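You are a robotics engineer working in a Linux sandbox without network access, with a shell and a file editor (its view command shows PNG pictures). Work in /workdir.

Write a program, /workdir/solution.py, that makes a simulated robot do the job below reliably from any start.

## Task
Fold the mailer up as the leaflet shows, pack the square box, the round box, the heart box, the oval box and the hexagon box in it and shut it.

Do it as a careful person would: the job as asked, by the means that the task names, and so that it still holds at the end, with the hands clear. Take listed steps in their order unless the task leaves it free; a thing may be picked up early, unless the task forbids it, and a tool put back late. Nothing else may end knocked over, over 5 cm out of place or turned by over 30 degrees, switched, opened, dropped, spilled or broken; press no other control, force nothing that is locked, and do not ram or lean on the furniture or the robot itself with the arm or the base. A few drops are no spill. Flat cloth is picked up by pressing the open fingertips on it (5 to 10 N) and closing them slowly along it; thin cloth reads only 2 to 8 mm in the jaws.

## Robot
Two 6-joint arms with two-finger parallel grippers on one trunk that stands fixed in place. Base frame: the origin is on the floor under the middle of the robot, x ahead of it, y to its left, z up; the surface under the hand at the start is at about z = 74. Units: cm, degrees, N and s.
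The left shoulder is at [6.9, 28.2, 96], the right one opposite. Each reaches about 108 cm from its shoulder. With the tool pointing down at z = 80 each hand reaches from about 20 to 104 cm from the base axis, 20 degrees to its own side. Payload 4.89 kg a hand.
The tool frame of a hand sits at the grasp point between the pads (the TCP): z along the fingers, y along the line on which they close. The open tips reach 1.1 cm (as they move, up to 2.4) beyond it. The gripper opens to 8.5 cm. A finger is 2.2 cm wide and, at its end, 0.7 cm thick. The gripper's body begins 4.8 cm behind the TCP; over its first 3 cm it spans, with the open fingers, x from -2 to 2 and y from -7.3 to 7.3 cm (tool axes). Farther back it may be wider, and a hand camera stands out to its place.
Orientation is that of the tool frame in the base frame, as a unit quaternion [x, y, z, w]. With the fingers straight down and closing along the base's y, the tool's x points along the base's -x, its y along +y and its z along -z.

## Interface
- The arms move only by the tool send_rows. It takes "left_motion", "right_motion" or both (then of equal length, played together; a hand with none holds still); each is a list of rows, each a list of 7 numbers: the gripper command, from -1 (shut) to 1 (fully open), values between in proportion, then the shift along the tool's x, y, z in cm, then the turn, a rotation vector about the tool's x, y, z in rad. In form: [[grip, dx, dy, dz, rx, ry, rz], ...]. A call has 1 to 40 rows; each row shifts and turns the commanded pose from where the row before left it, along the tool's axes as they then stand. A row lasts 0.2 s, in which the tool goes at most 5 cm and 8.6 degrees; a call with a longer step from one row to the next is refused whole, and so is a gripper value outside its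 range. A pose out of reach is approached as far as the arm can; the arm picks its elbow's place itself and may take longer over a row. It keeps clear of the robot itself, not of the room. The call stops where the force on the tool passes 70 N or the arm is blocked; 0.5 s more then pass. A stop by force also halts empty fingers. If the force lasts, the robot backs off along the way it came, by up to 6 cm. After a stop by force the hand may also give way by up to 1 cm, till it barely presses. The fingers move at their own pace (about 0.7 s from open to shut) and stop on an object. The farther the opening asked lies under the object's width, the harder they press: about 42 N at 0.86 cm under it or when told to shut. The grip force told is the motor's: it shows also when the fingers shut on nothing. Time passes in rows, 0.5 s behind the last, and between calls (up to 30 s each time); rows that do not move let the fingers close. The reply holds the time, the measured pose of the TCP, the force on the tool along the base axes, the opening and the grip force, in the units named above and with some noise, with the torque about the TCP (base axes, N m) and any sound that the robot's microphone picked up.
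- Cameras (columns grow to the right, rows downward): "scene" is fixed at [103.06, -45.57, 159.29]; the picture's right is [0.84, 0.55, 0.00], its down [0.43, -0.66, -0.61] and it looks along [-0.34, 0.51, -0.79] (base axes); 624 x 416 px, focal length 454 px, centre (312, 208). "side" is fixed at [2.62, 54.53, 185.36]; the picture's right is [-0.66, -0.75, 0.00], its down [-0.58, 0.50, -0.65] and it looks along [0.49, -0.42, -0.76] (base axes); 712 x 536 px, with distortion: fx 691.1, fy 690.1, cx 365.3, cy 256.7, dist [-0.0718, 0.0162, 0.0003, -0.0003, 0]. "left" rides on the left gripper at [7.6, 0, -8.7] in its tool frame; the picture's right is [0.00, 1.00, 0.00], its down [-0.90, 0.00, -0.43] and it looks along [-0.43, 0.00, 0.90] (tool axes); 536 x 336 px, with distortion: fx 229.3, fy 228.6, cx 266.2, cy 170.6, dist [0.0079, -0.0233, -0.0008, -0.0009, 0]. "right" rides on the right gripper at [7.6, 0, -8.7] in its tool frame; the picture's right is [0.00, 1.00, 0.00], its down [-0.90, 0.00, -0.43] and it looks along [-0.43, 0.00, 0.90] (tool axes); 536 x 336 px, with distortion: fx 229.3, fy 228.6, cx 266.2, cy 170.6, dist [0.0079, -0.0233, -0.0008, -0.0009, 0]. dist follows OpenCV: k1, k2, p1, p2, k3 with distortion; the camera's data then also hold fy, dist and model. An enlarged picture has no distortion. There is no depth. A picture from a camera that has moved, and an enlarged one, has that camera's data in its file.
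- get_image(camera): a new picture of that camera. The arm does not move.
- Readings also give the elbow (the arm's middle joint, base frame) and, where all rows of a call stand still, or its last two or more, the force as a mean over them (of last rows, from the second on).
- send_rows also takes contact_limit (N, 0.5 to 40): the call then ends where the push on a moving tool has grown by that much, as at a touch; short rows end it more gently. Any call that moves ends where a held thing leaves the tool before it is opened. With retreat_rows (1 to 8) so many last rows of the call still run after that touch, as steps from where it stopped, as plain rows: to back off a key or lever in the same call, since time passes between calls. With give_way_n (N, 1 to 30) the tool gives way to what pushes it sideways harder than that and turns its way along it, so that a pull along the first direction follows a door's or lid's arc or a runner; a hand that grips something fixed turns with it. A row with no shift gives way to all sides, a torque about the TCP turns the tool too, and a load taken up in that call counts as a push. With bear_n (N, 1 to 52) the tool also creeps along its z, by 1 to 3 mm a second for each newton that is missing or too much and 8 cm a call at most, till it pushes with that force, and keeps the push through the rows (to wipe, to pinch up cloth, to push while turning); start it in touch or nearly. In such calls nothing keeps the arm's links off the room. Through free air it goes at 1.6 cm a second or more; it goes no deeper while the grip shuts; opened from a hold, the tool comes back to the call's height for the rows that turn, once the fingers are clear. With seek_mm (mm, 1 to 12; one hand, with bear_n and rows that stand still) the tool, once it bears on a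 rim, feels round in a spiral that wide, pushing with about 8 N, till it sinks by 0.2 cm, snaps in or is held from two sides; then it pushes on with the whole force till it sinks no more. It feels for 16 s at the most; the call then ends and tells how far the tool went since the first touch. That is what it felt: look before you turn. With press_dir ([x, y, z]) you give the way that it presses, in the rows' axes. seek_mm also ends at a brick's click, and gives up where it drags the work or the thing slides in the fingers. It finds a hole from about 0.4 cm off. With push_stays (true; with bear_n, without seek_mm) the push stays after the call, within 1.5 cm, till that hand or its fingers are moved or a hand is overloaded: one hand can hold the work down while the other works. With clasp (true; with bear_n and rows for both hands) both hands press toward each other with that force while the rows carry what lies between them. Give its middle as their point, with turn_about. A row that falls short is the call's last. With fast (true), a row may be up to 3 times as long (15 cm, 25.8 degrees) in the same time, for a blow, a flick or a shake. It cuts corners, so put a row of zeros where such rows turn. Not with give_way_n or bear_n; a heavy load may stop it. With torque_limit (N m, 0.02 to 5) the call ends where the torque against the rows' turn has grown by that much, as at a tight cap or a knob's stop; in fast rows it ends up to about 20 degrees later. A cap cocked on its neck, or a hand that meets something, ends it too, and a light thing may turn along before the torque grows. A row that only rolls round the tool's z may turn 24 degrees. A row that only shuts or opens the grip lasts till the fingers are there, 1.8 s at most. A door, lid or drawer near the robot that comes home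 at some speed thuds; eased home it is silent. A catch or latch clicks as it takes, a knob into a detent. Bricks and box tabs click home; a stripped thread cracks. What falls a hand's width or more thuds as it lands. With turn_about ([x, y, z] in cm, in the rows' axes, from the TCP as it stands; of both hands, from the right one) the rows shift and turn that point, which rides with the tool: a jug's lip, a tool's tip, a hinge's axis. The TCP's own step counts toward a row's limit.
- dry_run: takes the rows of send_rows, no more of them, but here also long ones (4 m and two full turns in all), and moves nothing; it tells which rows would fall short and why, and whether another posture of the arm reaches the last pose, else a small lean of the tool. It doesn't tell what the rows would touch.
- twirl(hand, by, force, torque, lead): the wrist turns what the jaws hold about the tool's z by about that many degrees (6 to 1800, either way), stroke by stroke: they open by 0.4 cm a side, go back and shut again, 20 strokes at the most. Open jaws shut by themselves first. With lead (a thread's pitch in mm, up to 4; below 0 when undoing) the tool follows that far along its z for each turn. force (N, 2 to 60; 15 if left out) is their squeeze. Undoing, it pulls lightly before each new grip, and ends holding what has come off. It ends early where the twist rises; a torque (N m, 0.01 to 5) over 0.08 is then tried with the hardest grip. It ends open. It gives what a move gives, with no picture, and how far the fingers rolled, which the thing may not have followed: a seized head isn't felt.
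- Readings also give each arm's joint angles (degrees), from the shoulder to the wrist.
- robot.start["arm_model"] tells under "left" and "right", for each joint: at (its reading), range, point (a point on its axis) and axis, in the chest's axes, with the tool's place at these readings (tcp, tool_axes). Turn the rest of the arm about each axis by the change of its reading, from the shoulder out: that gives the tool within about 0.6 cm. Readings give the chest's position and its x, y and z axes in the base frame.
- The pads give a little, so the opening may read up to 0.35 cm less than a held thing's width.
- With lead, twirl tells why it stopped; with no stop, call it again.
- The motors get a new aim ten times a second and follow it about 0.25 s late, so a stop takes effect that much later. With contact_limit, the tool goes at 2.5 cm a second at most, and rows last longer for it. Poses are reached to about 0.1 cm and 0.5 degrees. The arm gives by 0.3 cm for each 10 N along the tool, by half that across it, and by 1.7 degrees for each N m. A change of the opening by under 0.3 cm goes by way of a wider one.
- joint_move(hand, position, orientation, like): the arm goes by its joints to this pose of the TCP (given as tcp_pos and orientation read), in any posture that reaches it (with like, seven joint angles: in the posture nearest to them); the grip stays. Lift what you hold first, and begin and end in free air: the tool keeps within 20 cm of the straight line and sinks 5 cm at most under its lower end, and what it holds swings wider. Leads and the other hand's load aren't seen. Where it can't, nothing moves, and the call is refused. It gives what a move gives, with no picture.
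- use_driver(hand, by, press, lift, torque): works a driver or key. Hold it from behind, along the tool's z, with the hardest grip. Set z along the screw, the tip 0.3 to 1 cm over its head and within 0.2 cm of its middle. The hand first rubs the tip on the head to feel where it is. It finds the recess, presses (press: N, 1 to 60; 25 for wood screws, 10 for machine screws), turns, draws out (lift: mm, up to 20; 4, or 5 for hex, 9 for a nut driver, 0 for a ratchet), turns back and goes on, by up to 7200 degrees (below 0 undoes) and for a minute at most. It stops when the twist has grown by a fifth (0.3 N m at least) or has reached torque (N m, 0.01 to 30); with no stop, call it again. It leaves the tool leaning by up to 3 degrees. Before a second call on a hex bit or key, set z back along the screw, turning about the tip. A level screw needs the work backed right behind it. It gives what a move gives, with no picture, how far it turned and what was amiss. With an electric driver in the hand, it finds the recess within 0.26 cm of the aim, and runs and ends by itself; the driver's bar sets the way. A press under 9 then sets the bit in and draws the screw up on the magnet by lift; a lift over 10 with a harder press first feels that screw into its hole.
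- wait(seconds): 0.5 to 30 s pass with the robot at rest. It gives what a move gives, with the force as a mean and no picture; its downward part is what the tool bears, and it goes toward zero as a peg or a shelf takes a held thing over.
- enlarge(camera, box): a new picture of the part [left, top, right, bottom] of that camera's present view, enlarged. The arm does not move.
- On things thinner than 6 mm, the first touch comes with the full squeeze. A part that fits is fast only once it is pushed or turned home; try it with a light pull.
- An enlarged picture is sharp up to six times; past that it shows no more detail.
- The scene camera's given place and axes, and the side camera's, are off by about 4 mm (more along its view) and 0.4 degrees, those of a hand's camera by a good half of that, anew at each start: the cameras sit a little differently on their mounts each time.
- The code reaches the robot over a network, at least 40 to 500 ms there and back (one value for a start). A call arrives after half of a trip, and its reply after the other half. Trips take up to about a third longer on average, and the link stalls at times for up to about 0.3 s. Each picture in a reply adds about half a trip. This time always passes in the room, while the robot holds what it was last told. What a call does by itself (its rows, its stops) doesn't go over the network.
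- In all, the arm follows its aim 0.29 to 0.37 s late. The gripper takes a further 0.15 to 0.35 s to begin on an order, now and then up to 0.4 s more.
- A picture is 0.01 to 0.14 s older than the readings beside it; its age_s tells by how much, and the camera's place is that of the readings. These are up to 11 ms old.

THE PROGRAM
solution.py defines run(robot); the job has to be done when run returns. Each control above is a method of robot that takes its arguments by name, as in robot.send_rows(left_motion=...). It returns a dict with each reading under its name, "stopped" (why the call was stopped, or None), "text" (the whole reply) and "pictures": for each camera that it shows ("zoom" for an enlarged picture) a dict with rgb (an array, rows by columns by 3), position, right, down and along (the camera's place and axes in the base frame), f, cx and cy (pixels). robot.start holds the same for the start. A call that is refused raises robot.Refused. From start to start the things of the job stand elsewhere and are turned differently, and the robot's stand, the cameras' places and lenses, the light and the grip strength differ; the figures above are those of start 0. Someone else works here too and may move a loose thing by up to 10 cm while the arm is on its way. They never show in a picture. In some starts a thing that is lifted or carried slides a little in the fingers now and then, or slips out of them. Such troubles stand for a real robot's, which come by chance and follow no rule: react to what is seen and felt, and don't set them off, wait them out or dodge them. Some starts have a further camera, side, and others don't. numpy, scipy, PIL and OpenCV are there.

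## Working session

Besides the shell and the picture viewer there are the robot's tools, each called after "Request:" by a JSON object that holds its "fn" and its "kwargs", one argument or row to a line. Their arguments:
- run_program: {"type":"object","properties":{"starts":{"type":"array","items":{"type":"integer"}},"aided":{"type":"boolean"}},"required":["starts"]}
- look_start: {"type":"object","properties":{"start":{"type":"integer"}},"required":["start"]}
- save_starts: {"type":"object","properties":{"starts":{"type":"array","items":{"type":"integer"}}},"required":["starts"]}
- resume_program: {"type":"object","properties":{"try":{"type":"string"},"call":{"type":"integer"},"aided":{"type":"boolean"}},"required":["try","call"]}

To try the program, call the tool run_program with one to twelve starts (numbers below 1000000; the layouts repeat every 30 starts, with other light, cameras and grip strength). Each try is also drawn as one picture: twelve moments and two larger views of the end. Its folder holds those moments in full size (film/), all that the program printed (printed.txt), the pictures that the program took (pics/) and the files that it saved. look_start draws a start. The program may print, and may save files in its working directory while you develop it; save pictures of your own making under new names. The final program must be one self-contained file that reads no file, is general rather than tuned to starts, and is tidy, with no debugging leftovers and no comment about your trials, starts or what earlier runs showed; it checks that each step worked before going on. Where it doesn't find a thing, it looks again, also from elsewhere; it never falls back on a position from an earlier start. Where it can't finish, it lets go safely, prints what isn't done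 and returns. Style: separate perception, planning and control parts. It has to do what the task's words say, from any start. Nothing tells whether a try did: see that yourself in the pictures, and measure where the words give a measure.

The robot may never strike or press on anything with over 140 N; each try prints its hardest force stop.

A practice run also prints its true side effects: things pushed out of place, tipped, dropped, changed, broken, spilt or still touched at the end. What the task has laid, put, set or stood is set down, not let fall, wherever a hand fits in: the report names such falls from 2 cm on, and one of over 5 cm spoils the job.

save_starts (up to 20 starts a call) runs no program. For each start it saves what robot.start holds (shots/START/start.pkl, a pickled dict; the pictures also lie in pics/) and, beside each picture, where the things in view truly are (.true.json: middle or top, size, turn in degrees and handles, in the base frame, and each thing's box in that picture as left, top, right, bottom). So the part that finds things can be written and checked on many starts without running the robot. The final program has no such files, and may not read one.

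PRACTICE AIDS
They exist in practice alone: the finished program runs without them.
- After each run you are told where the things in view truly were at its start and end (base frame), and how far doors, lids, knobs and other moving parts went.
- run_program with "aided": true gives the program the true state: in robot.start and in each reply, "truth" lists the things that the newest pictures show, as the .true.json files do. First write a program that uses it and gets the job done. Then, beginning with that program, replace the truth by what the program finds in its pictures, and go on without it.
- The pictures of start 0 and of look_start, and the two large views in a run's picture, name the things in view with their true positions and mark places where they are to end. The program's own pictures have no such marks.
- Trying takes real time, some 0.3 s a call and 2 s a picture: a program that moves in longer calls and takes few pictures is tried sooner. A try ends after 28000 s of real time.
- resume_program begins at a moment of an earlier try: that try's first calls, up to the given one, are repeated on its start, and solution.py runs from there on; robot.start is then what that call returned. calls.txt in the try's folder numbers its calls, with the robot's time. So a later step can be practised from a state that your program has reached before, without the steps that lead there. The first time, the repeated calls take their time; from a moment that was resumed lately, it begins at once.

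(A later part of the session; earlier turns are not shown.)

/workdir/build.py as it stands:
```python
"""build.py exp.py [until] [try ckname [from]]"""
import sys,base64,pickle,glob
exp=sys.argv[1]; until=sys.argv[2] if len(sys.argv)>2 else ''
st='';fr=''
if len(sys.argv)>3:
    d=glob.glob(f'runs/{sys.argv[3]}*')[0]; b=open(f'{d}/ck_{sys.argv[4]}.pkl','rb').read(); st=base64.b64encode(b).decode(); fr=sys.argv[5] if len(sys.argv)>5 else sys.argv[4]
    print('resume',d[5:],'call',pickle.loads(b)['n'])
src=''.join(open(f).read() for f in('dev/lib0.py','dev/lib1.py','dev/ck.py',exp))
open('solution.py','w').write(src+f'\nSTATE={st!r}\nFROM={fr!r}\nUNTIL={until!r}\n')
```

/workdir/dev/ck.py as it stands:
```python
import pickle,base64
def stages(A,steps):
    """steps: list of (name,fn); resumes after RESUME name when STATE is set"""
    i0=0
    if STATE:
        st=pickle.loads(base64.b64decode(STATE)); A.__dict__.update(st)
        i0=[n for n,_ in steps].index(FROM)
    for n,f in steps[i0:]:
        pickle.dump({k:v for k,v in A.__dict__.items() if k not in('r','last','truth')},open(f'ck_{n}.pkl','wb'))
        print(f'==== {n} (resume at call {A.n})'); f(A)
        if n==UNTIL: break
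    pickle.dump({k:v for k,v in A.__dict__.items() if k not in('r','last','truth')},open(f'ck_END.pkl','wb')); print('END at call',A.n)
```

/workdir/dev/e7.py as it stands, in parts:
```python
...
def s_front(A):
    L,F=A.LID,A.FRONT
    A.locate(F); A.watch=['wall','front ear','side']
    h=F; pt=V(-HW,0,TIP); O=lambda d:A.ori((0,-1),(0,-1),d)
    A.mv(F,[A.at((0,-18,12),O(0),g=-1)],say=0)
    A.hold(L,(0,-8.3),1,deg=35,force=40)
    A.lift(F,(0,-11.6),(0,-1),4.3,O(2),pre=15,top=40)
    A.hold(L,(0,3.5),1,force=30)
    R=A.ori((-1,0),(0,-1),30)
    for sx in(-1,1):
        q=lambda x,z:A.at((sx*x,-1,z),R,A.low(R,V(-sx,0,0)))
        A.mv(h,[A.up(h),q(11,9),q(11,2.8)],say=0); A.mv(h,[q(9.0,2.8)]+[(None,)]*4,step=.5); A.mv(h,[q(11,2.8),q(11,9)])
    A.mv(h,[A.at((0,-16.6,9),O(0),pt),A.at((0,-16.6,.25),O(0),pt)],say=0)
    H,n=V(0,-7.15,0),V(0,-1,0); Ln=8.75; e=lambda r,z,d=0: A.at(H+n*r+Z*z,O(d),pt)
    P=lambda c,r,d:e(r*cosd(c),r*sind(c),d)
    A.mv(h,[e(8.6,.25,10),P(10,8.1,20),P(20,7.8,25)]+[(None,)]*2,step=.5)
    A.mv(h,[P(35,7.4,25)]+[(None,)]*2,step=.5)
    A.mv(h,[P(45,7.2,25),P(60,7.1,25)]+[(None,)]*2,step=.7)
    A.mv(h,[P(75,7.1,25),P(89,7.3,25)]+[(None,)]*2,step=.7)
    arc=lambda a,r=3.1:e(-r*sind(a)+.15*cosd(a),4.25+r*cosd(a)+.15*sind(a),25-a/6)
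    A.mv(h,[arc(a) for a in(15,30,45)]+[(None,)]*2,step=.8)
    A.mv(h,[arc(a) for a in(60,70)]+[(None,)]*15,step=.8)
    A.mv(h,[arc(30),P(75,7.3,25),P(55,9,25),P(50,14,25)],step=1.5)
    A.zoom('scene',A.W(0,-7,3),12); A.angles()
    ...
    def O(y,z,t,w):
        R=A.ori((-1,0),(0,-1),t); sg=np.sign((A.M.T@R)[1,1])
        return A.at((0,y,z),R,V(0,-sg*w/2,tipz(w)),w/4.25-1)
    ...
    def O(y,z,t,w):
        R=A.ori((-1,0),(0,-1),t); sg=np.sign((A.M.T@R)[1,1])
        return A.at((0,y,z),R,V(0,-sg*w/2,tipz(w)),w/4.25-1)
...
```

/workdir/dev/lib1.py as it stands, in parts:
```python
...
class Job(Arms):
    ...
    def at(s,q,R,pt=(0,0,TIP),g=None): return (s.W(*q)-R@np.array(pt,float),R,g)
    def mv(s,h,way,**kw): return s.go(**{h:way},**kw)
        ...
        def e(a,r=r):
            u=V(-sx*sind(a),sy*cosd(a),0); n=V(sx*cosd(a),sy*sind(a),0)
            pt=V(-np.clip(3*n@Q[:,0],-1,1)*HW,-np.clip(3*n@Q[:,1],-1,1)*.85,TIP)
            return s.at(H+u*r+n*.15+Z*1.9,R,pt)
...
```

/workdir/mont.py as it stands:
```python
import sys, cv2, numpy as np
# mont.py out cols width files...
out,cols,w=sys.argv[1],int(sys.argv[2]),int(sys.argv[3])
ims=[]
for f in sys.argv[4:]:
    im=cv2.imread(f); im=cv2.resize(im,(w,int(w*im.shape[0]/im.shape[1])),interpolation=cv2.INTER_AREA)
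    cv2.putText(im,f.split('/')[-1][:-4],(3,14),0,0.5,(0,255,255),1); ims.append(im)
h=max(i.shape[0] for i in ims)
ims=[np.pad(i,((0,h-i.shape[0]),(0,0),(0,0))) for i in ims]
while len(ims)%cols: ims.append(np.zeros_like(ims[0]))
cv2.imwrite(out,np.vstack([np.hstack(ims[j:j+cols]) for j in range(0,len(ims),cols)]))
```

Request:
{"fn": "resume_program", "kwargs": {
  "try": "020_start5",
  "call": 53,
  "aided": true
}}

```text
start 5: the program ran to its end; ended at 257 s after 54 calls; force stops 0; side effects: mailer is still touched; picture: runs/022_start5/film.png
truly, at the start (base frame, cm): mailer middle [73.7, -2.5, 74.1], turned 0.0 degrees; square box middle [66.2, -36.5, 75.5], turned -59.0 degrees; mailer inside top [73.7, -2.3, 74.3], turned 0.0 degrees; round box middle [92.2, 17.1, 75.5], turned 73.0 degrees; heart box middle [89.2, -29.6, 75.3], turned 21.0 degrees; oval box middle [83.8, 35.6, 75.4], turned -90.0 degrees; hexagon box middle [74.8, -29.4, 75.5], turned 115.0 degrees; mailer left lid wing middle [63.5, 15.7, 74.1], turned to 0.0 degrees (shut 90.0, open 0.0); mailer lid flap middle [73.7, 23.7, 74.1], turned to 0.0 degrees (shut 90.0, open 0.0); mailer lid middle [73.7, 15.5, 74.1], turned to 0.0 degrees (shut 90.0, open 0.0); mailer left back ear middle [62.5, 6.7, 74.1], turned to 0.0 degrees (shut 90.0, open 0.0); mailer inner wall middle [73.7, -16.4, 74.1], turned to 0.0 degrees (shut 90.0, open 0.0); mailer wall top middle [73.7, -14.1, 74.1], turned to -0.0 degrees (shut 90.0, open 0.0); mailer back wall middle [73.7, 6.8, 74.1], turned to -0.0 degrees (shut 90.0, open 0.0); mailer front wall middle [73.7, -11.7, 74.1], turned to -0.0 degrees (shut 90.0, open 0.0); mailer left front ear middle [62.5, -11.8, 74.1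], turned to -0.0 degrees (shut 90.0, open 0.0)
truly, at the end (base frame, cm): mailer middle [70.9, -6.7, 74.1], turned 0.0 degrees; square box middle [66.2, -36.5, 75.5], turned -59.0 degrees; mailer inside top [70.9, -6.5, 74.3], turned 0.0 degrees; round box middle [92.2, 17.1, 75.5], turned 73.0 degrees; heart box middle [89.2, -29.6, 75.3], turned 21.0 degrees; oval box middle [83.8, 35.6, 75.4], turned -90.0 degrees; hexagon box middle [74.8, -29.4, 75.5], turned 115.0 degrees; mailer back wall middle [71.0, 2.5, 74.1], turned to 0.2 degrees (shut 90.0, open 0.0); mailer right back ear middle [77.9, 0.5, 76.3], turned to 79.5 degrees (shut 90.0, open 0.0); mailer left back ear middle [64.1, 0.5, 76.3], turned to 81.6 degrees (shut 90.0, open 0.0); mailer right side middle [80.2, -6.7, 76.2], turned to 87.0 degrees (shut 90.0, open 0.0); mailer left side middle [61.7, -6.6, 76.2], turned to 87.8 degrees (shut 90.0, open 0.0); mailer right front ear middle [77.6, -14.0, 76.3], turned to 80.0 degrees (shut 90.0, open 0.0); mailer left front ear middle [64.2, -14.0, 76.3], turned to 78.9 degrees (shut 90.0, open 0.0); mailer front wall middle [70.9, -15.9, 74.1], turned to -0.0 degrees (shut 90.0, open 0.0); mailer wall top middle [70.9, -18.3, 74.2], turned to 0.2 degrees (shut 90.0, open 0.0)
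truly, parts that move: mailer left lid wing turns from 90 (shut) to 0 (open) degrees: 0 at the start, 0 to 0.2 on the way, 0.2 at the end; mailer lid flap turns from 90 (shut) to 0 (open) degrees: 0 at the start, 0 to 0.2 on the way, 0.2 at the end; mailer lid turns from 90 (shut) to 0 (open) degrees: 0 at the start, -0.2 to 0 on the way, -0 at the end; mailer left back ear turns from 90 (shut) to 0 (open) degrees: 0 at the start, -33.5 to 142.5 on the way, 81.6 at the end; mailer inner wall turns from 90 (shut) to 0 (open) degrees: 0 at the start, -0.2 to 28.2 on the way, 8.6 at the end; mailer wall top turns from 90 (shut) to 0 (open) degrees: -0 at the start, -0 to 15.3 on the way, 0.2 at the end; mailer back wall turns from 90 (shut) to 0 (open) degrees: -0 at the start, -0.2 to 0.3 on the way, 0.2 at the end; mailer front wall turns from 90 (shut) to 0 (open) degrees: -0 at the start, -0 to 5 on the way, -0 at the end
 rs=87.0 wt=0.2 [-0.1  0.1  0.1] 0.0 0
[89] t=230.8 r p=[-0.01 -8.19  6.53] err=[-0.01 -0.17  0.05] re=0.1 F=[ 0.3 -0.8 -0.1] o=3.2 
    bw=0.2 fw=-0.0 iw=8.6 lfe=79.0 rfe=80.1 rs=87.0 wt=0.2 [-0.1  0.1  0.1] 0.0 0
[90] t=232.9 r p=[ 0.06 -7.34  6.23] err=[ 0.06 -0.16  0.01] re=0.1 F=[0.3 0.5 0.2] o=3.2 
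    bw=0.2 fw=-0.0 iw=8.6 lfe=79.0 rfe=80.1 rs=87.0 wt=0.2 [-0.1  0.1  0.1] 0.0 0
[91] t=234.9 r p=[ 0.05 -6.55  5.7 ] err=[ 0.05 -0.14  0.03] re=0.1 F=[ 0.2 -0.4 -0.6] o=3.2 
    bw=0.2 fw=-0.0 iw=8.6 lfe=79.0 rfe=80.1 rs=87.0 wt=0.2 [-0.1  0.1  0.1] 0.0 0
[92] t=236.9 r p=[-0.04 -5.95  4.69] err=[-0.04 -0.2   0.06] re=0.1 F=[0.2 0.3 0.3] o=3.2 
    bw=0.2 fw=-0.0 iw=8.6 lfe=79.0 rfe=80.1 rs=87.0 wt=0.2 [-0.1  0.1  0.1] 0.0 0
[95] t=239.5 r p=[-0.05 -6.3   4.73] err=[-0.05 -0.2   0.1 ] re=0.1 F=[0.8 0.3 0.2] o=2.51 
    bw=0.2 fw=-0.0 iw=8.6 lfe=79.0 rfe=80.1 rs=87.0 wt=0.2 [-0.1  0.1  0.1] 0.0 0
[96] t=241.4 r p=[-0.02 -6.32  3.72] err=[-0.02 -0.22  0.14] re=0.1 F=[ 0.71 -1.    0.2 ] o=2.51 
    bw=0.2 fw=-0.0 iw=8.6 lfe=78.9 rfe=80.0 rs=87.0 wt=0.2 [-0.1  0.1  0.1] 0.0 0
==== click (resume at call 96)
[98] t=243.8 r p=[ 0.03 -6.74  3.56] err=[ 0.03 -0.19  0.04] re=0.1 F=[-0.39 -0.9   0.5 ] o=0.03 
    bw=0.2 fw=-0.0 iw=8.6 lfe=78.9 rfe=80.0 rs=87.0 wt=0.2 [-0.1  0.1  0.1] 0.0 0
33.7
[99] t=245.6 r p=[ 0.   -7.54  3.47] err=[ 0.   -0.21 -0.02] re=0.2 F=[-1.    0.49 -0.2 ] o=0.03 
    bw=0.2 fw=-0.0 iw=8.6 lfe=78.9 rfe=80.0 rs=87.0 wt=0.2 [-0.1  0.1  0.1] 0.0 0
33.5
[101] t=247.8 r p=[ 0.04 -7.54  3.07] err=[ 0.04 -0.2  -0.02] re=0.1 F=[-0.2 -0.  -0.2] o=0.03 
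    bw=0.2 fw=-0.0 iw=8.6 lfe=78.9 rfe=80.0 rs=87.0 wt=0.2 [-0.1  0.1  0.1] 0.0 0
[102] t=249.8 r p=[-0.01 -7.53  2.83] err=[-0.01 -0.2   0.14] re=0.2 F=[-0.4 -0.4  0.8] o=0.03 
    bw=0.2 fw=-0.0 iw=8.6 lfe=78.9 rfe=80.0 rs=87.0 wt=0.2 [-0.1  0.1  0.1] 0.0 0
[103] t=251.8 r p=[ 0.   -7.57  2.67] err=[ 0.   -0.24  0.38] re=0.2 F=[ 0.  -0.5  6.2] o=0.03 
    bw=0.2 fw=-0.0 iw=8.6 lfe=78.9 rfe=80.0 rs=87.0 wt=0.2 [-0.1  0.1  0.1] 0.0 0
[105] t=254.7 r p=[-0.04 -7.59  2.7 ] err=[-0.04 -0.26  0.41] re=0.3 F=[ 0.3 -0.5  0.1] o=2.16 
    bw=0.2 fw=-0.0 iw=8.6 lfe=78.9 rfe=80.0 rs=87.0 wt=0.2 [-0.1  0.1  0.1] 0.0 0
[106] t=256.3 r p=[ 0.11 -7.56 14.44] err=[ 0.11 -0.22  0.05] re=0.2 F=[ 0.2 -0.1  0.3] o=2.16 
    bw=0.2 fw=-0.0 lfe=78.9 ls=87.8 rfe=80.0 rs=87.0 wt=0.2 [-0.1  0.1  0.1] 0.0 0
    bw=0.2 fw=-0.0 lbe=81.6 lfe=78.9 ls=87.8 rbe=79.5 rfe=80.0 rs=87.0 wt=0.2 [-0.1  0.1  0.1] 0.0 0
END at call 107
```

```bash
cd /workdir; head -42 runs/022_start5/printed.txt | cut -c1-150;  python3 mont.py pics/m.png 3 600 runs/022_start5/pics/*_zoom.png
```

```text
==== front (resume at call 53)
located [71.  -6.8 74. ] -0.3200848237816416
hold 3 [-3.21  0.98 36.3 ] [ 0.01 -9.19  0.86]
   down 0 -0.2 [5.16 0.05] 4.4
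   in 0 [ 4.  -0.2] [4.22 0.05] [3.31 4.1 ]
   in 1 [ 3.6 -0.2] [4.21 0.04] [13.01  4.3 ]
   in 2 [ 3.49 -0.19] [4.2  0.04] [15.21  5.3 ]
[66] t=174.2 r p=[ -0.08 -15.85   5.26] err=[-0.08 -0.64  0.46] re=1.1 F=[ -1.61 -15.81   8.2 ] o=0.0 
    fw=0.3 iw=28.2 lfe=79.0 ls=82.3 rfe=80.1 rs=82.4 wt=15.3 [-0.   0.1  0.2] 0.0 0
   top [3.11 2.89]
[67] t=175.8 r p=[ -0.05 -17.67   2.63] err=[-0.05 -0.09  0.08] re=0.2 F=[-0.5 -0.   0.1] o=0.0 
    fw=0.3 iw=8.9 lfe=79.0 ls=82.3 rfe=80.1 rs=82.4 wt=1.0 [-0.   0.1  0.2] 0.0 0
hold 2 [-1.7   0.69 26.7 ] [0.01 2.42 0.69]
[73] t=189.5 r p=[-10.34  -1.62   5.32] err=[-0.24 -0.07  0.08] re=0.3 F=[-6.    0.17  2.9 ] o=0.0 
    bw=0.2 fw=-0.0 lfe=79.0 ls=92.3 rfe=80.1 rs=82.4 [-0.1  0.1  0.1] 0.0 0
[74] t=191.8 r p=[-12.09  -1.6   11.65] err=[ 0.01 -0.05  0.21] re=0.1 F=[ 0.  -0.4 -0.3] o=0.0 
    bw=0.2 fw=-0.0 lfe=79.0 ls=87.9 rfe=80.1 rs=82.4 [-0.1  0.1  0.1] 0.0 0
[76] t=197.0 r p=[10.19 -1.68  5.29] err=[ 0.09 -0.14  0.05] re=0.3 F=[ 3.5  -0.48  0.6 ] o=0.0 
    bw=0.2 fw=-0.0 lfe=79.0 ls=87.9 rfe=80.1 rs=92.3 [-0.1  0.1  0.1] 0.0 0
[77] t=198.4 r p=[12.15 -1.62 11.55] err=[ 0.05 -0.08  0.11] re=0.2 F=[-0.7 -0.3  0.1] o=0.0 
    bw=0.2 fw=-0.0 lfe=79.0 ls=87.9 rfe=80.1 rs=87.1 [-0.1  0.1  0.1] 0.0 0
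[79] t=204.9 r p=[  0.   -16.91   4.66] err=[ 0.   -0.42  0.29] re=0.4 F=[-0.16 -6.6   2.4 ] o=0.0 
    bw=0.2 fw=5.0 iw=21.0 ls=87.9 rfe=80.1 rs=87.1 wt=10.3 [-0.1  0.1  0.1] 0.0 0
[80] t=207.1 r p=[ -0.03 -15.4    6.  ] err=[-0.03 -0.18  0.05] re=0.3 F=[ 0.2 -0.2  0. ] o=0.0 
    bw=0.2 fw=-0.0 iw=8.6 ls=87.9 rfe=80.1 rs=87.1 wt=0.1 [-0.1  0.1  0.1] 0.0 0
[81] t=209.3 r p=[ -0.08 -12.78   7.97] err=[-0.08 -0.07  0.12] re=0.1 F=[ 0.1 -0.2  0.1] o=0.0 
    bw=0.2 fw=-0.0 iw=8.6 ls=87.9 rfe=80.1 rs=87.1 wt=0.1 [-0.1  0.1  0.1] 0.0 0
[82] t=211.7 r p=[-0.04 -9.42  9.1 ] err=[-0.04 -0.14  0.1 ] re=0.1 F=[0.5 0.4 0.3] o=0.0 
    bw=0.2 fw=-0.0 iw=8.6 lfe=79.0 rfe=80.1 rs=87.1 wt=0.2 [-0.1  0.1  0.1] 0.0 0
[83] t=214.1 r p=[ 0.08 -6.9   8.61] err=[ 0.08 -0.07  0.11] re=0.1 F=[ 0.  -0.4 -0.4] o=0.0 
    bw=0.2 fw=-0.0 lfe=79.0 ls=87.8 rfe=80.1 rs=87.1 wt=0.2 [-0.1  0.1  0.1] 0.0 0
[84] t=218.6 r p=[ 0.03 -6.    7.63] err=[ 0.03 -0.09  0.11] re=0.2 F=[-0.7  0.2 -0.6] o=0.0 
    bw=0.2 fw=-0.0 lfe=79.0 ls=87.8 rfe=80.1 rs=87.1 wt=0.2 [-0.1  0.1  0.1] 0.0 0
[85] t=221.8 r p=[ -0.09 -18.3   12.59] err=[-0.09 -0.14  0.16] re=0.2 F=[-0.3 -0.3 -0.5] o=0.0 
    bw=0.2 fw=-0.0 iw=8.6 lfe=79.0 ls=87.8 rfe=80.1 rs=87.1 [-0.1  0.1  0.1] 0.0 0
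    bw=0.2 fw=-0.0 iw=8.6 lbe=81.6 lfe=79.0 ls=87.8 rbe=79.5 rfe=80.1 rs=87.1 [-0.1  0.1  0.1] 0.0 0
==== over (resume at call 86)
[87] t=226.0 r p=[ -0.13 -14.73   7.1 ] err=[-0.13 -0.21  0.12] re=0.1 F=[ 0.7 -0.5  0.2] o=3.2 
    bw=0.2 fw=-0.0 iw=8.6 lfe=79.0 ls=87.8 rs=87.1 wt=0.2 [-0.1  0.1  0.1] 0.0 0
[88] t=228.6 r p=[  0.02 -10.75   7.  ] err=[ 0.02 -0.23  0.02] re=0.1 F=[ 0.6 -0.1 -0.1] o=3.2 
    bw=0.2 fw=-0.0 iw=8.6 lfe=79.0 rfe=80.1 rs=87.0 wt=0.2 [-0.1  0.1  0.1] 0.0 0
[89] t=230.8 r p=[-0.01 -8.19  6.53] err=[-0.01 -0.17  0.05] re=0.1 F=[ 0.3 -0.8 -0.1] o=3.2 
```

View /workdir/pics/m.png

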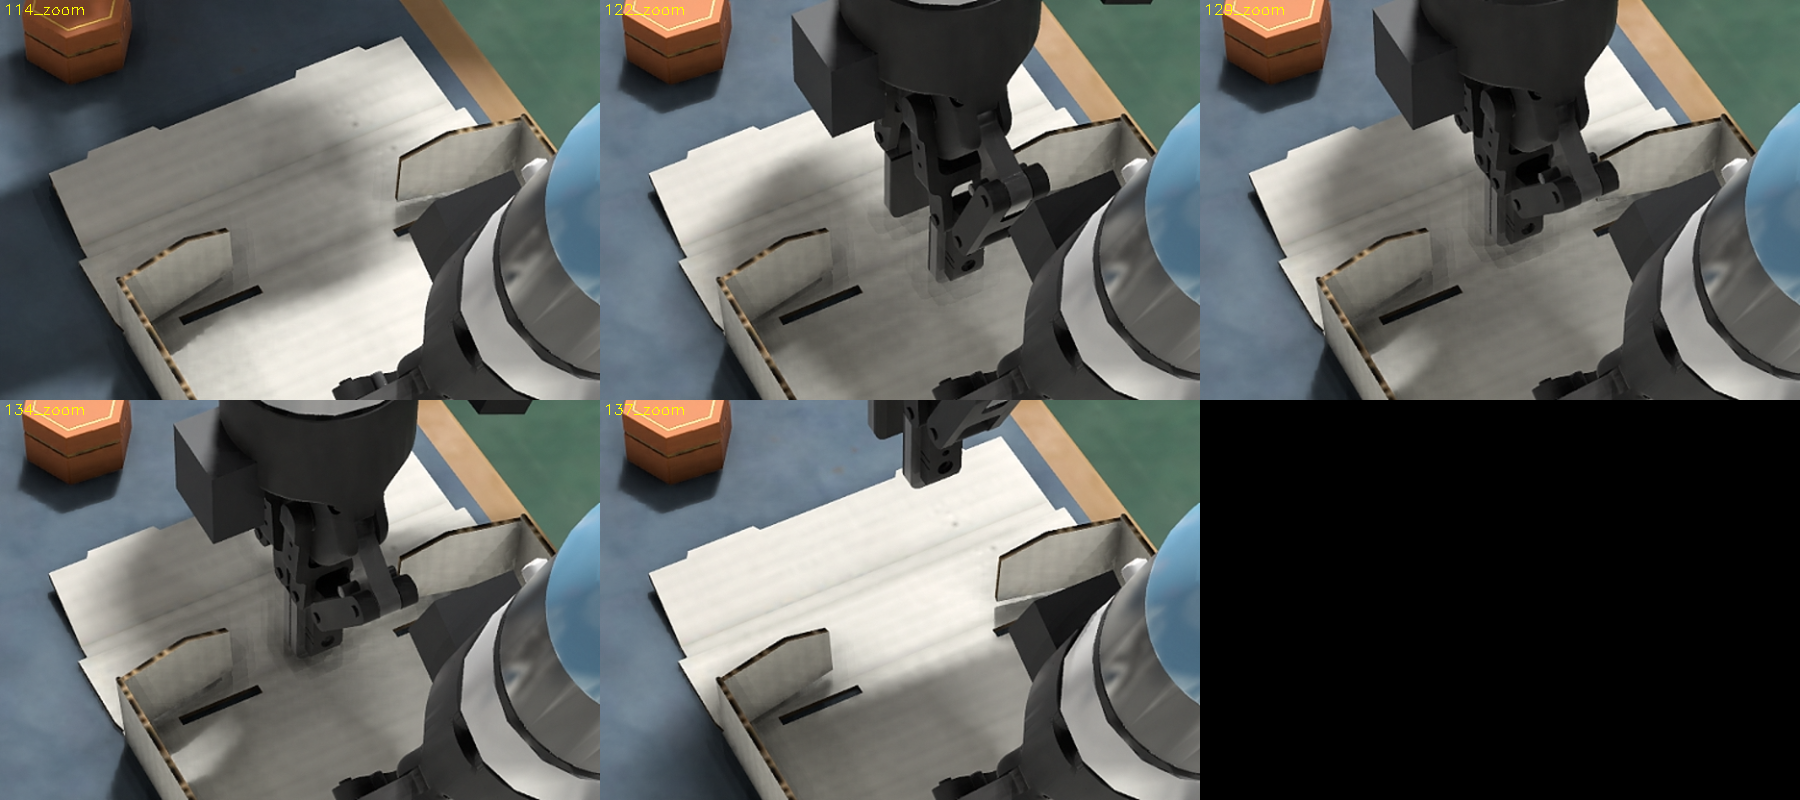

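```bash
cd /workdir; python3 - <<'EOF'
s=open('dev/e7.py').read()
s=s.replace("""pre=15,top=40)
""","""pre=15,top=48)
    q=lambda r,z,d:A.at((0,-11.6-r,z),O(d),pt)
    A.mv(h,[q(4.2,.15,3),q(3.8,.3,8),q(3.0,.9,20),q(2.0,1.8,25),q(.7,2.9,25)]+[(None,)]*10,step=.5)
    A.mv(h,[q(2.2,2.2,20),q(5,2,0),q(5,9,0)],step=1.5)
""")
s=s.replace("A.mv(h,[A.at((0,-16.6,9),O(0),pt),A.at((0,-16.6,.25),O(0),pt)],say=0)","A.mv(h,[A.at((0,-16.6,9),O(0),pt),A.at((0,-16.6,1),O(0),pt)],say=0)")
s=s.replace("A.mv(h,[e(8.6,.25,10),P(10,8.1,20),P(20,7.8,25)]+[(None,)]*2,step=.5)","A.mv(h,[e(7.2,1.1,25),P(20,7.0,25)]+[(None,)]*2,step=.5)")
s=s.replace("P(35,7.4,25)","P(35,6.9,25)").replace("P(45,7.2,25),P(60,7.1,25)","P(45,6.9,25),P(60,6.9,25)").replace("P(75,7.1,25),P(89,7.3,25)","P(75,6.9,25),P(89,7.0,25)")
open('dev/e7.py','w').write(s)
EOF
python3 build.py dev/e7.py - 020 front
```

```text
resume 020_start5 call 53
```

Request:
{"fn": "resume_program", "kwargs": {
  "try": "020_start5",
  "call": 53,
  "aided": true
}}

```text
start 5: the program crashed; ended at 266 s after 56 calls; force stops 0; side effects: mailer is still touched; mailer inner is still touched; picture: runs/023_start5/film.png
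truly, at the start (base frame, cm): mailer middle [73.7, -2.5, 74.1], turned 0.0 degrees; square box middle [66.2, -36.5, 75.5], turned -59.0 degrees; mailer inside top [73.7, -2.3, 74.3], turned 0.0 degrees; round box middle [92.2, 17.1, 75.5], turned 73.0 degrees; heart box middle [89.2, -29.6, 75.3], turned 21.0 degrees; oval box middle [83.8, 35.6, 75.4], turned -90.0 degrees; hexagon box middle [74.8, -29.4, 75.5], turned 115.0 degrees; mailer left lid wing middle [63.5, 15.7, 74.1], turned to 0.0 degrees (shut 90.0, open 0.0); mailer lid flap middle [73.7, 23.7, 74.1], turned to 0.0 degrees (shut 90.0, open 0.0); mailer lid middle [73.7, 15.5, 74.1], turned to 0.0 degrees (shut 90.0, open 0.0); mailer left back ear middle [62.5, 6.7, 74.1], turned to 0.0 degrees (shut 90.0, open 0.0); mailer inner wall middle [73.7, -16.4, 74.1], turned to 0.0 degrees (shut 90.0, open 0.0); mailer wall top middle [73.7, -14.1, 74.1], turned to -0.0 degrees (shut 90.0, open 0.0); mailer back wall middle [73.7, 6.8, 74.1], turned to -0.0 degrees (shut 90.0, open 0.0); mailer front wall middle [73.7, -11.7, 74.1], turned to -0.0 degrees (shut 90.0, open 0.0); mailer left front ear middle [62.5, -11.8, 74.1], turned to -0.0 degrees (shut 90.0, open 0.0)
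truly, at the end (base frame, cm): mailer middle [70.9, -6.8, 74.1], turned 0.0 degrees; square box middle [66.2, -36.5, 75.5], turned -59.0 degrees; mailer inside top [70.9, -6.6, 74.3], turned 0.0 degrees; round box middle [92.2, 17.1, 75.5], turned 73.0 degrees; heart box middle [89.2, -29.6, 75.3], turned 21.0 degrees; oval box middle [83.8, 35.6, 75.4], turned -90.0 degrees; hexagon box middle [74.8, -29.4, 75.5], turned 115.0 degrees; mailer wall top middle [70.9, -13.7, 78.5], turned to 53.2 degrees (shut 90.0, open 0.0); mailer inner wall middle [70.9, -13.0, 76.7], turned to 112.9 degrees (shut 90.0, open 0.0); mailer front wall middle [70.9, -14.0, 76.2], turned to 89.3 degrees (shut 90.0, open 0.0); mailer back wall middle [71.0, 2.4, 74.1], turned to 0.0 degrees (shut 90.0, open 0.0); mailer right front ear middle [77.6, -13.7, 76.3], turned to 89.5 degrees (shut 90.0, open 0.0); mailer left front ear middle [64.2, -13.6, 76.3], turned to 89.5 degrees (shut 90.0, open 0.0); mailer left back ear middle [64.0, 0.4, 76.3], turned to 81.5 degrees (shut 90.0, open 0.0); mailer right back ear middle [77.9, 0.4, 76.3], turned to 79.3 degrees (shut 90.0, open 0.0); mailer left side middle [61.7, -6.8, 76.2], turned to 87.5 degrees (shut 90.0, open 0.0)
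truly, parts that move: mailer left lid wing turns from 90 (shut) to 0 (open) degrees: 0 at the start, 0 to 0 on the way, 0 at the end; mailer lid flap turns from 90 (shut) to 0 (open) degrees: 0 at the start, 0 to 0 on the way, 0 at the end; mailer lid turns from 90 (shut) to 0 (open) degrees: 0 at the start, -0.1 to 0 on the way, -0.1 at the end; mailer left back ear turns from 90 (shut) to 0 (open) degrees: 0 at the start, 0 to 81.7 on the way, 81.5 at the end; mailer inner wall turns from 90 (shut) to 0 (open) degrees: 0 at the start, -0.2 to 123.2 on the way, 112.9 at the end; mailer wall top turns from 90 (shut) to 0 (open) degrees: -0 at the start, -0 to 59.8 on the way, 53.2 at the end; mailer back wall turns from 90 (shut) to 0 (open) degrees: -0 at the start, -0.3 to 0.2 on the way, 0 at the end; mailer front wall turns from 90 (shut) to 0 (open) degrees: -0 at the start, -0.1 to 91.3 on the way, 89.3 at the end
5 ls=84.0 rfe=92.5 wt=40.3 [-0.1  0.1  0.1] 0.0 0
[100] t=252.2 r p=[ 0.03 -5.98  3.74] err=[0.03 0.12 0.16] re=0.5 F=[1.28 2.81 6.6 ] o=2.47 
    bw=0.1 fw=88.7 iw=106.2 lfe=89.4 ls=85.1 rfe=89.4 wt=46.2 [-0.1  0.1  0.1] 0.0 0
==== click (resume at call 100)
[102] t=254.6 r p=[ 0.03 -6.78  3.52] err=[ 0.03 -0.23  0.  ] re=0.6 F=[-0.77 -4.8   3.4 ] o=0.92 
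    bw=0.0 fw=90.8 iw=123.2 lfe=90.0 rfe=90.0 rs=86.9 wt=55.8 [-0.1 -0.   0.1] 0.0 0
42.0
[103] t=256.4 r p=[ 0.03 -6.78  3.51] err=[ 0.03  0.11 -0.01] re=0.4 F=[1.99 2.41 3.8 ] o=0.92 
    bw=0.0 fw=90.7 iw=121.7 lfe=89.9 rfe=89.9 rs=87.1 wt=57.5 [-0.1 -0.   0.1] 0.0 0
41.7
[105] t=258.7 r p=[ 0.03 -6.8   3.5 ] err=[0.03 0.09 0.38] re=0.2 F=[-2.51  1.59 14.7 ] o=0.92 
    bw=-0.0 fw=90.6 iw=120.7 lfe=89.9 rfe=89.9 rs=87.3 wt=58.6 [-0.1 -0.   0.1] 0.0 0
[106] t=260.7 r p=[ 0.04 -6.81  3.49] err=[0.04 0.08 0.77] re=0.2 F=[-2.6   0.39 18.7 ] o=0.92 
    bw=-0.0 fw=90.6 iw=120.0 lfe=89.9 ls=87.4 rfe=89.9 wt=59.4 [-0.1 -0.   0.1] 0.0 0
[107] t=262.7 r p=[ 0.04 -6.81  3.47] err=[0.04 0.08 1.15] re=0.2 F=[-5.3  -0.43 27.5 ] o=0.92 
    bw=-0.0 fw=90.6 iw=119.6 lfe=89.9 ls=87.4 rfe=89.9 wt=59.8 [-0.1 -0.   0.1] 0.0 0
[109] t=265.6 r p=[ 0.05 -6.78  3.54] err=[0.05 0.11 1.22] re=0.3 F=[-0.42  2.7   1.8 ] o=2.19 
    bw=0.0 fw=89.3 iw=112.9 lfe=89.5 ls=87.5 rfe=89.5 wt=53.2 [-0.1 -0.   0.1] 0.0 0
SHORT right [ 0.05 -6.78  3.54] [-0.   -6.89  2.32]
Traceback (most recent call last):
  File "solution.py", line 259, in run
    stages(A,[('drag',s_drag),('sides',s_sides),('ears',s_ears),('front',s_front),('over',s_over),('click',s_click)])
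    ~~~~~~^^^^^^^^^^^^^^^^^^^^^^^^^^^^^^^^^^^^^^^^^^^^^^^^^^^^^^^^^^^^^^^^^^^^^^^^^^^^^^^^^^^^^^^^^^^^^^^^^^^^^^^^^^^
  File "solution.py", line 180, in stages
    print(f'==== {n} (resume at call {A.n})'); f(A)
                                               ~^^^
  File "solution.py", line 254, in s_click
    A.mv(h,[(None,None,2.2/4.25-1)]+S)
    ~~~~^^^^^^^^^^^^^^^^^^^^^^^^^^^^^^
  File "solution.py", line 96, in mv
    def mv(s,h,way,**kw): return s.go(**{h:way},**kw)
                                 ~~~~^^^^^^^^^^^^^^^^
  File "solution.py", line 52, in go
    if s.strict: raise RuntimeError('short')
                 ^^^^^^^^^^^^^^^^^^^^^^^^^^^
RuntimeError: short
```

```bash
cd /workdir; head -52 runs/023_start5/printed.txt | cut -c1-150;  python3 mont.py pics/m.png 3 600 runs/023_start5/pics/*_zoom.png
```

```text
==== front (resume at call 53)
located [71.  -6.8 74. ] -0.3200848237816416
hold 3 [-3.21  1.38 38.6 ] [ 0.03 -9.19  0.87]
   down 0 -0.2 [5.08 0.08] 4.7
   in 0 [ 4.  -0.2] [4.24 0.03] [4.81 3.9 ]
   in 1 [ 3.6 -0.2] [4.23 0.02] [12.11  5.7 ]
   in 2 [ 3.46 -0.15] [4.21 0.03] [18.41  2.1 ]
   in 3 [ 3.55 -0.21] [4.19 0.05] [16.4  4.4]
[67] t=175.6 r p=[ -0.08 -15.44   5.67] err=[-0.08 -0.57  0.54] re=0.6 F=[ -3.93 -13.12   9.6 ] o=0.03 
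    fw=0.3 iw=37.2 lfe=79.0 ls=82.3 rfe=80.1 rs=82.4 wt=15.4 [-0.   0.1  0.2] 0.0 0
   top [2.68 3.31]
[68] t=178.1 r p=[ -0.15 -17.57   2.59] err=[-0.15  0.01  0.04] re=0.1 F=[ 0.2 -0.7  0. ] o=0.03 
    fw=0.3 iw=13.9 lfe=79.0 ls=82.3 rfe=80.1 rs=82.4 wt=2.1 [-0.   0.1  0.2] 0.0 0
[69] t=183.3 r p=[ -0.03 -14.55   4.58] err=[-0.03 -0.24 -0.02] re=0.3 F=[ 1.82 -3.49 -3.  ] o=0.03 
    fw=0.4 iw=43.5 lfe=79.0 ls=82.3 rfe=80.1 rs=82.4 wt=31.5 [-0.   0.1  0.2] 0.0 0
[70] t=185.9 r p=[  0.1  -17.68  11.46] err=[0.1  0.02 0.07] re=0.3 F=[ 0.49  0.9  -0.4 ] o=0.03 
    fw=0.4 iw=21.2 lfe=79.0 ls=82.3 rfe=80.1 rs=82.4 wt=13.8 [-0.   0.1  0.2] 0.0 0
hold 3 [-2.81  1.48 29.1 ] [-0.11  2.53  0.7 ]
[77] t=200.6 r p=[-10.34  -1.62   5.27] err=[-0.24 -0.07  0.03] re=0.2 F=[-7.8   0.66  2.7 ] o=0.03 
    bw=0.2 fw=-0.1 lfe=79.0 ls=92.3 rfe=80.1 rs=82.4 [-0.1  0.1  0.1] 0.0 0
[78] t=202.0 r p=[-12.24  -1.76  11.38] err=[-0.14 -0.21 -0.06] re=0.3 F=[-0.3 -0.1  0.3] o=0.03 
    bw=0.2 fw=-0.0 lfe=79.0 ls=87.9 rfe=80.1 rs=82.4 [-0.1  0.1  0.1] 0.0 0
[80] t=207.2 r p=[10.21 -1.7   5.31] err=[ 0.11 -0.16  0.07] re=0.2 F=[1.   0.41 0.8 ] o=0.03 
    bw=0.2 fw=-0.0 lfe=79.0 ls=87.9 rfe=80.1 rs=91.8 [-0.1  0.1  0.1] 0.0 0
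[81] t=208.7 r p=[12.14 -1.63 11.44] err=[ 0.04 -0.09 -0.  ] re=0.2 F=[ 0.1 -0.2  0.7] o=0.03 
    bw=0.2 fw=-0.0 lfe=79.0 ls=87.9 rfe=80.1 rs=87.1 [-0.1  0.1  0.1] 0.0 0
[83] t=214.9 r p=[  0.02 -15.84   4.11] err=[ 0.02 -0.11  0.01] re=0.1 F=[-0.8 -0.4 -0.5] o=0.03 
    bw=0.2 fw=6.3 iw=24.9 ls=87.9 rfe=80.1 rs=87.1 wt=17.1 [-0.1  0.1  0.1] 0.0 0
[84] t=216.9 r p=[  0.06 -15.     5.7 ] err=[ 0.06 -0.19  0.04] re=0.1 F=[ 0.21 -1.2  -1.3 ] o=0.03 
    bw=0.2 fw=13.2 iw=29.3 ls=87.9 rfe=80.1 rs=87.1 wt=21.5 [-0.1  0.1  0.1] 0.0 0
[85] t=219.1 r p=[  0.05 -12.82   7.7 ] err=[ 0.05 -0.21  0.02] re=0.3 F=[-2.08 -2.81 -0.9 ] o=0.03 
    bw=0.2 fw=33.6 iw=33.6 ls=86.2 rfe=80.1 rs=86.6 wt=25.1 [-0.1  0.1  0.1] 0.0 0
[86] t=221.5 r p=[ 0.04 -9.44  8.8 ] err=[ 0.04 -0.16  0.1 ] re=0.1 F=[ 0.11 -2.3   1.  ] o=0.03 
    bw=0.2 fw=62.3 iw=34.7 lfe=84.1 ls=83.0 rfe=84.4 wt=25.8 [-0.1  0.1  0.1] 0.0 0
[87] t=223.9 r p=[ 0.05 -7.02  8.67] err=[ 0.05 -0.19  0.17] re=0.4 F=[-1.49 -1.01  3.5 ] o=0.03 
    bw=0.2 fw=77.4 iw=38.7 lfe=87.2 ls=82.8 rfe=87.2 wt=28.4 [-0.1  0.1  0.1] 0.0 0
[88] t=228.4 r p=[ 0.08 -5.94  7.74] err=[ 0.08 -0.03  0.22] re=0.2 F=[-1.2  -0.41  5.4 ] o=0.03 
    bw=0.2 fw=81.5 iw=48.4 lfe=87.9 ls=82.8 rfe=88.0 wt=36.3 [-0.1  0.1  0.1] 0.0 0
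[89] t=231.6 r p=[  0.09 -18.21  12.39] err=[ 0.09 -0.05 -0.04] re=0.1 F=[-0.8 -0.8 -0.8] o=0.03 
    bw=0.2 fw=44.4 iw=25.3 ls=82.8 rfe=80.2 rs=83.0 wt=17.8 [-0.1  0.1  0.1] 0.0 0
    bw=0.2 fw=44.4 iw=25.3 lbe=81.6 ls=82.8 rbe=79.5 rfe=80.2 rs=83.0 wt=17.8 [-0.1  0.1  0.1] 0.0 0
==== over (resume at call 90)
[91] t=235.8 r p=[ -0.09 -14.7    6.99] err=[-0.09 -0.18  0.01] re=0.3 F=[ 0.1 -0.4 -0.4] o=3.16 
    bw=0.2 fw=44.4 iw=25.3 lfe=79.1 ls=82.8 rs=83.0 wt=17.8 [-0.1  0.1  0.1] 0.0 0
[92] t=238.4 r p=[  0.07 -10.77   6.98] err=[ 0.07 -0.25 -0.  ] re=0.2 F=[0.1 0.1 1.8] o=3.16 
    bw=0.2 fw=65.0 iw=31.2 lfe=83.9 ls=81.2 rfe=84.1 wt=23.3 [-0.1  0.1  0.1] 0.0 0
[93] t=240.6 r p=[ 0.02 -8.21  6.51] err=[ 0.02 -0.19  0.03] re=0.2 F=[ 0.81 -2.1   1.1 ] o=3.16 
    bw=0.2 fw=84.8 iw=36.0 lfe=88.4 ls=81.2 rfe=88.5 wt=27.8 [-0.1  0.1  0.1] 0.0 0
[94] t=242.7 r p=[-0.01 -7.41  6.48] err=[-0.01 -0.23  0.26] re=0.5 F=[-1.5  -0.21  6.  ] o=3.24 
    bw=0.2 fw=88.1 iw=44.7 lfe=90.4 ls=81.2 rfe=90.2 wt=34.8 [-0.1  0.1  0.1] 0.0 0
[95] t=244.7 r p=[ 0.03 -6.63  6.07] err=[ 0.03 -0.22  0.4 ] re=0.3 F=[-2.3  -0.21  7.  ] o=3.24 
    bw=0.2 fw=91.3 iw=53.7 lfe=97.0 ls=81.8 rfe=96.9 wt=48.1 [-0.1  0.1  0.1] 0.0 0
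```

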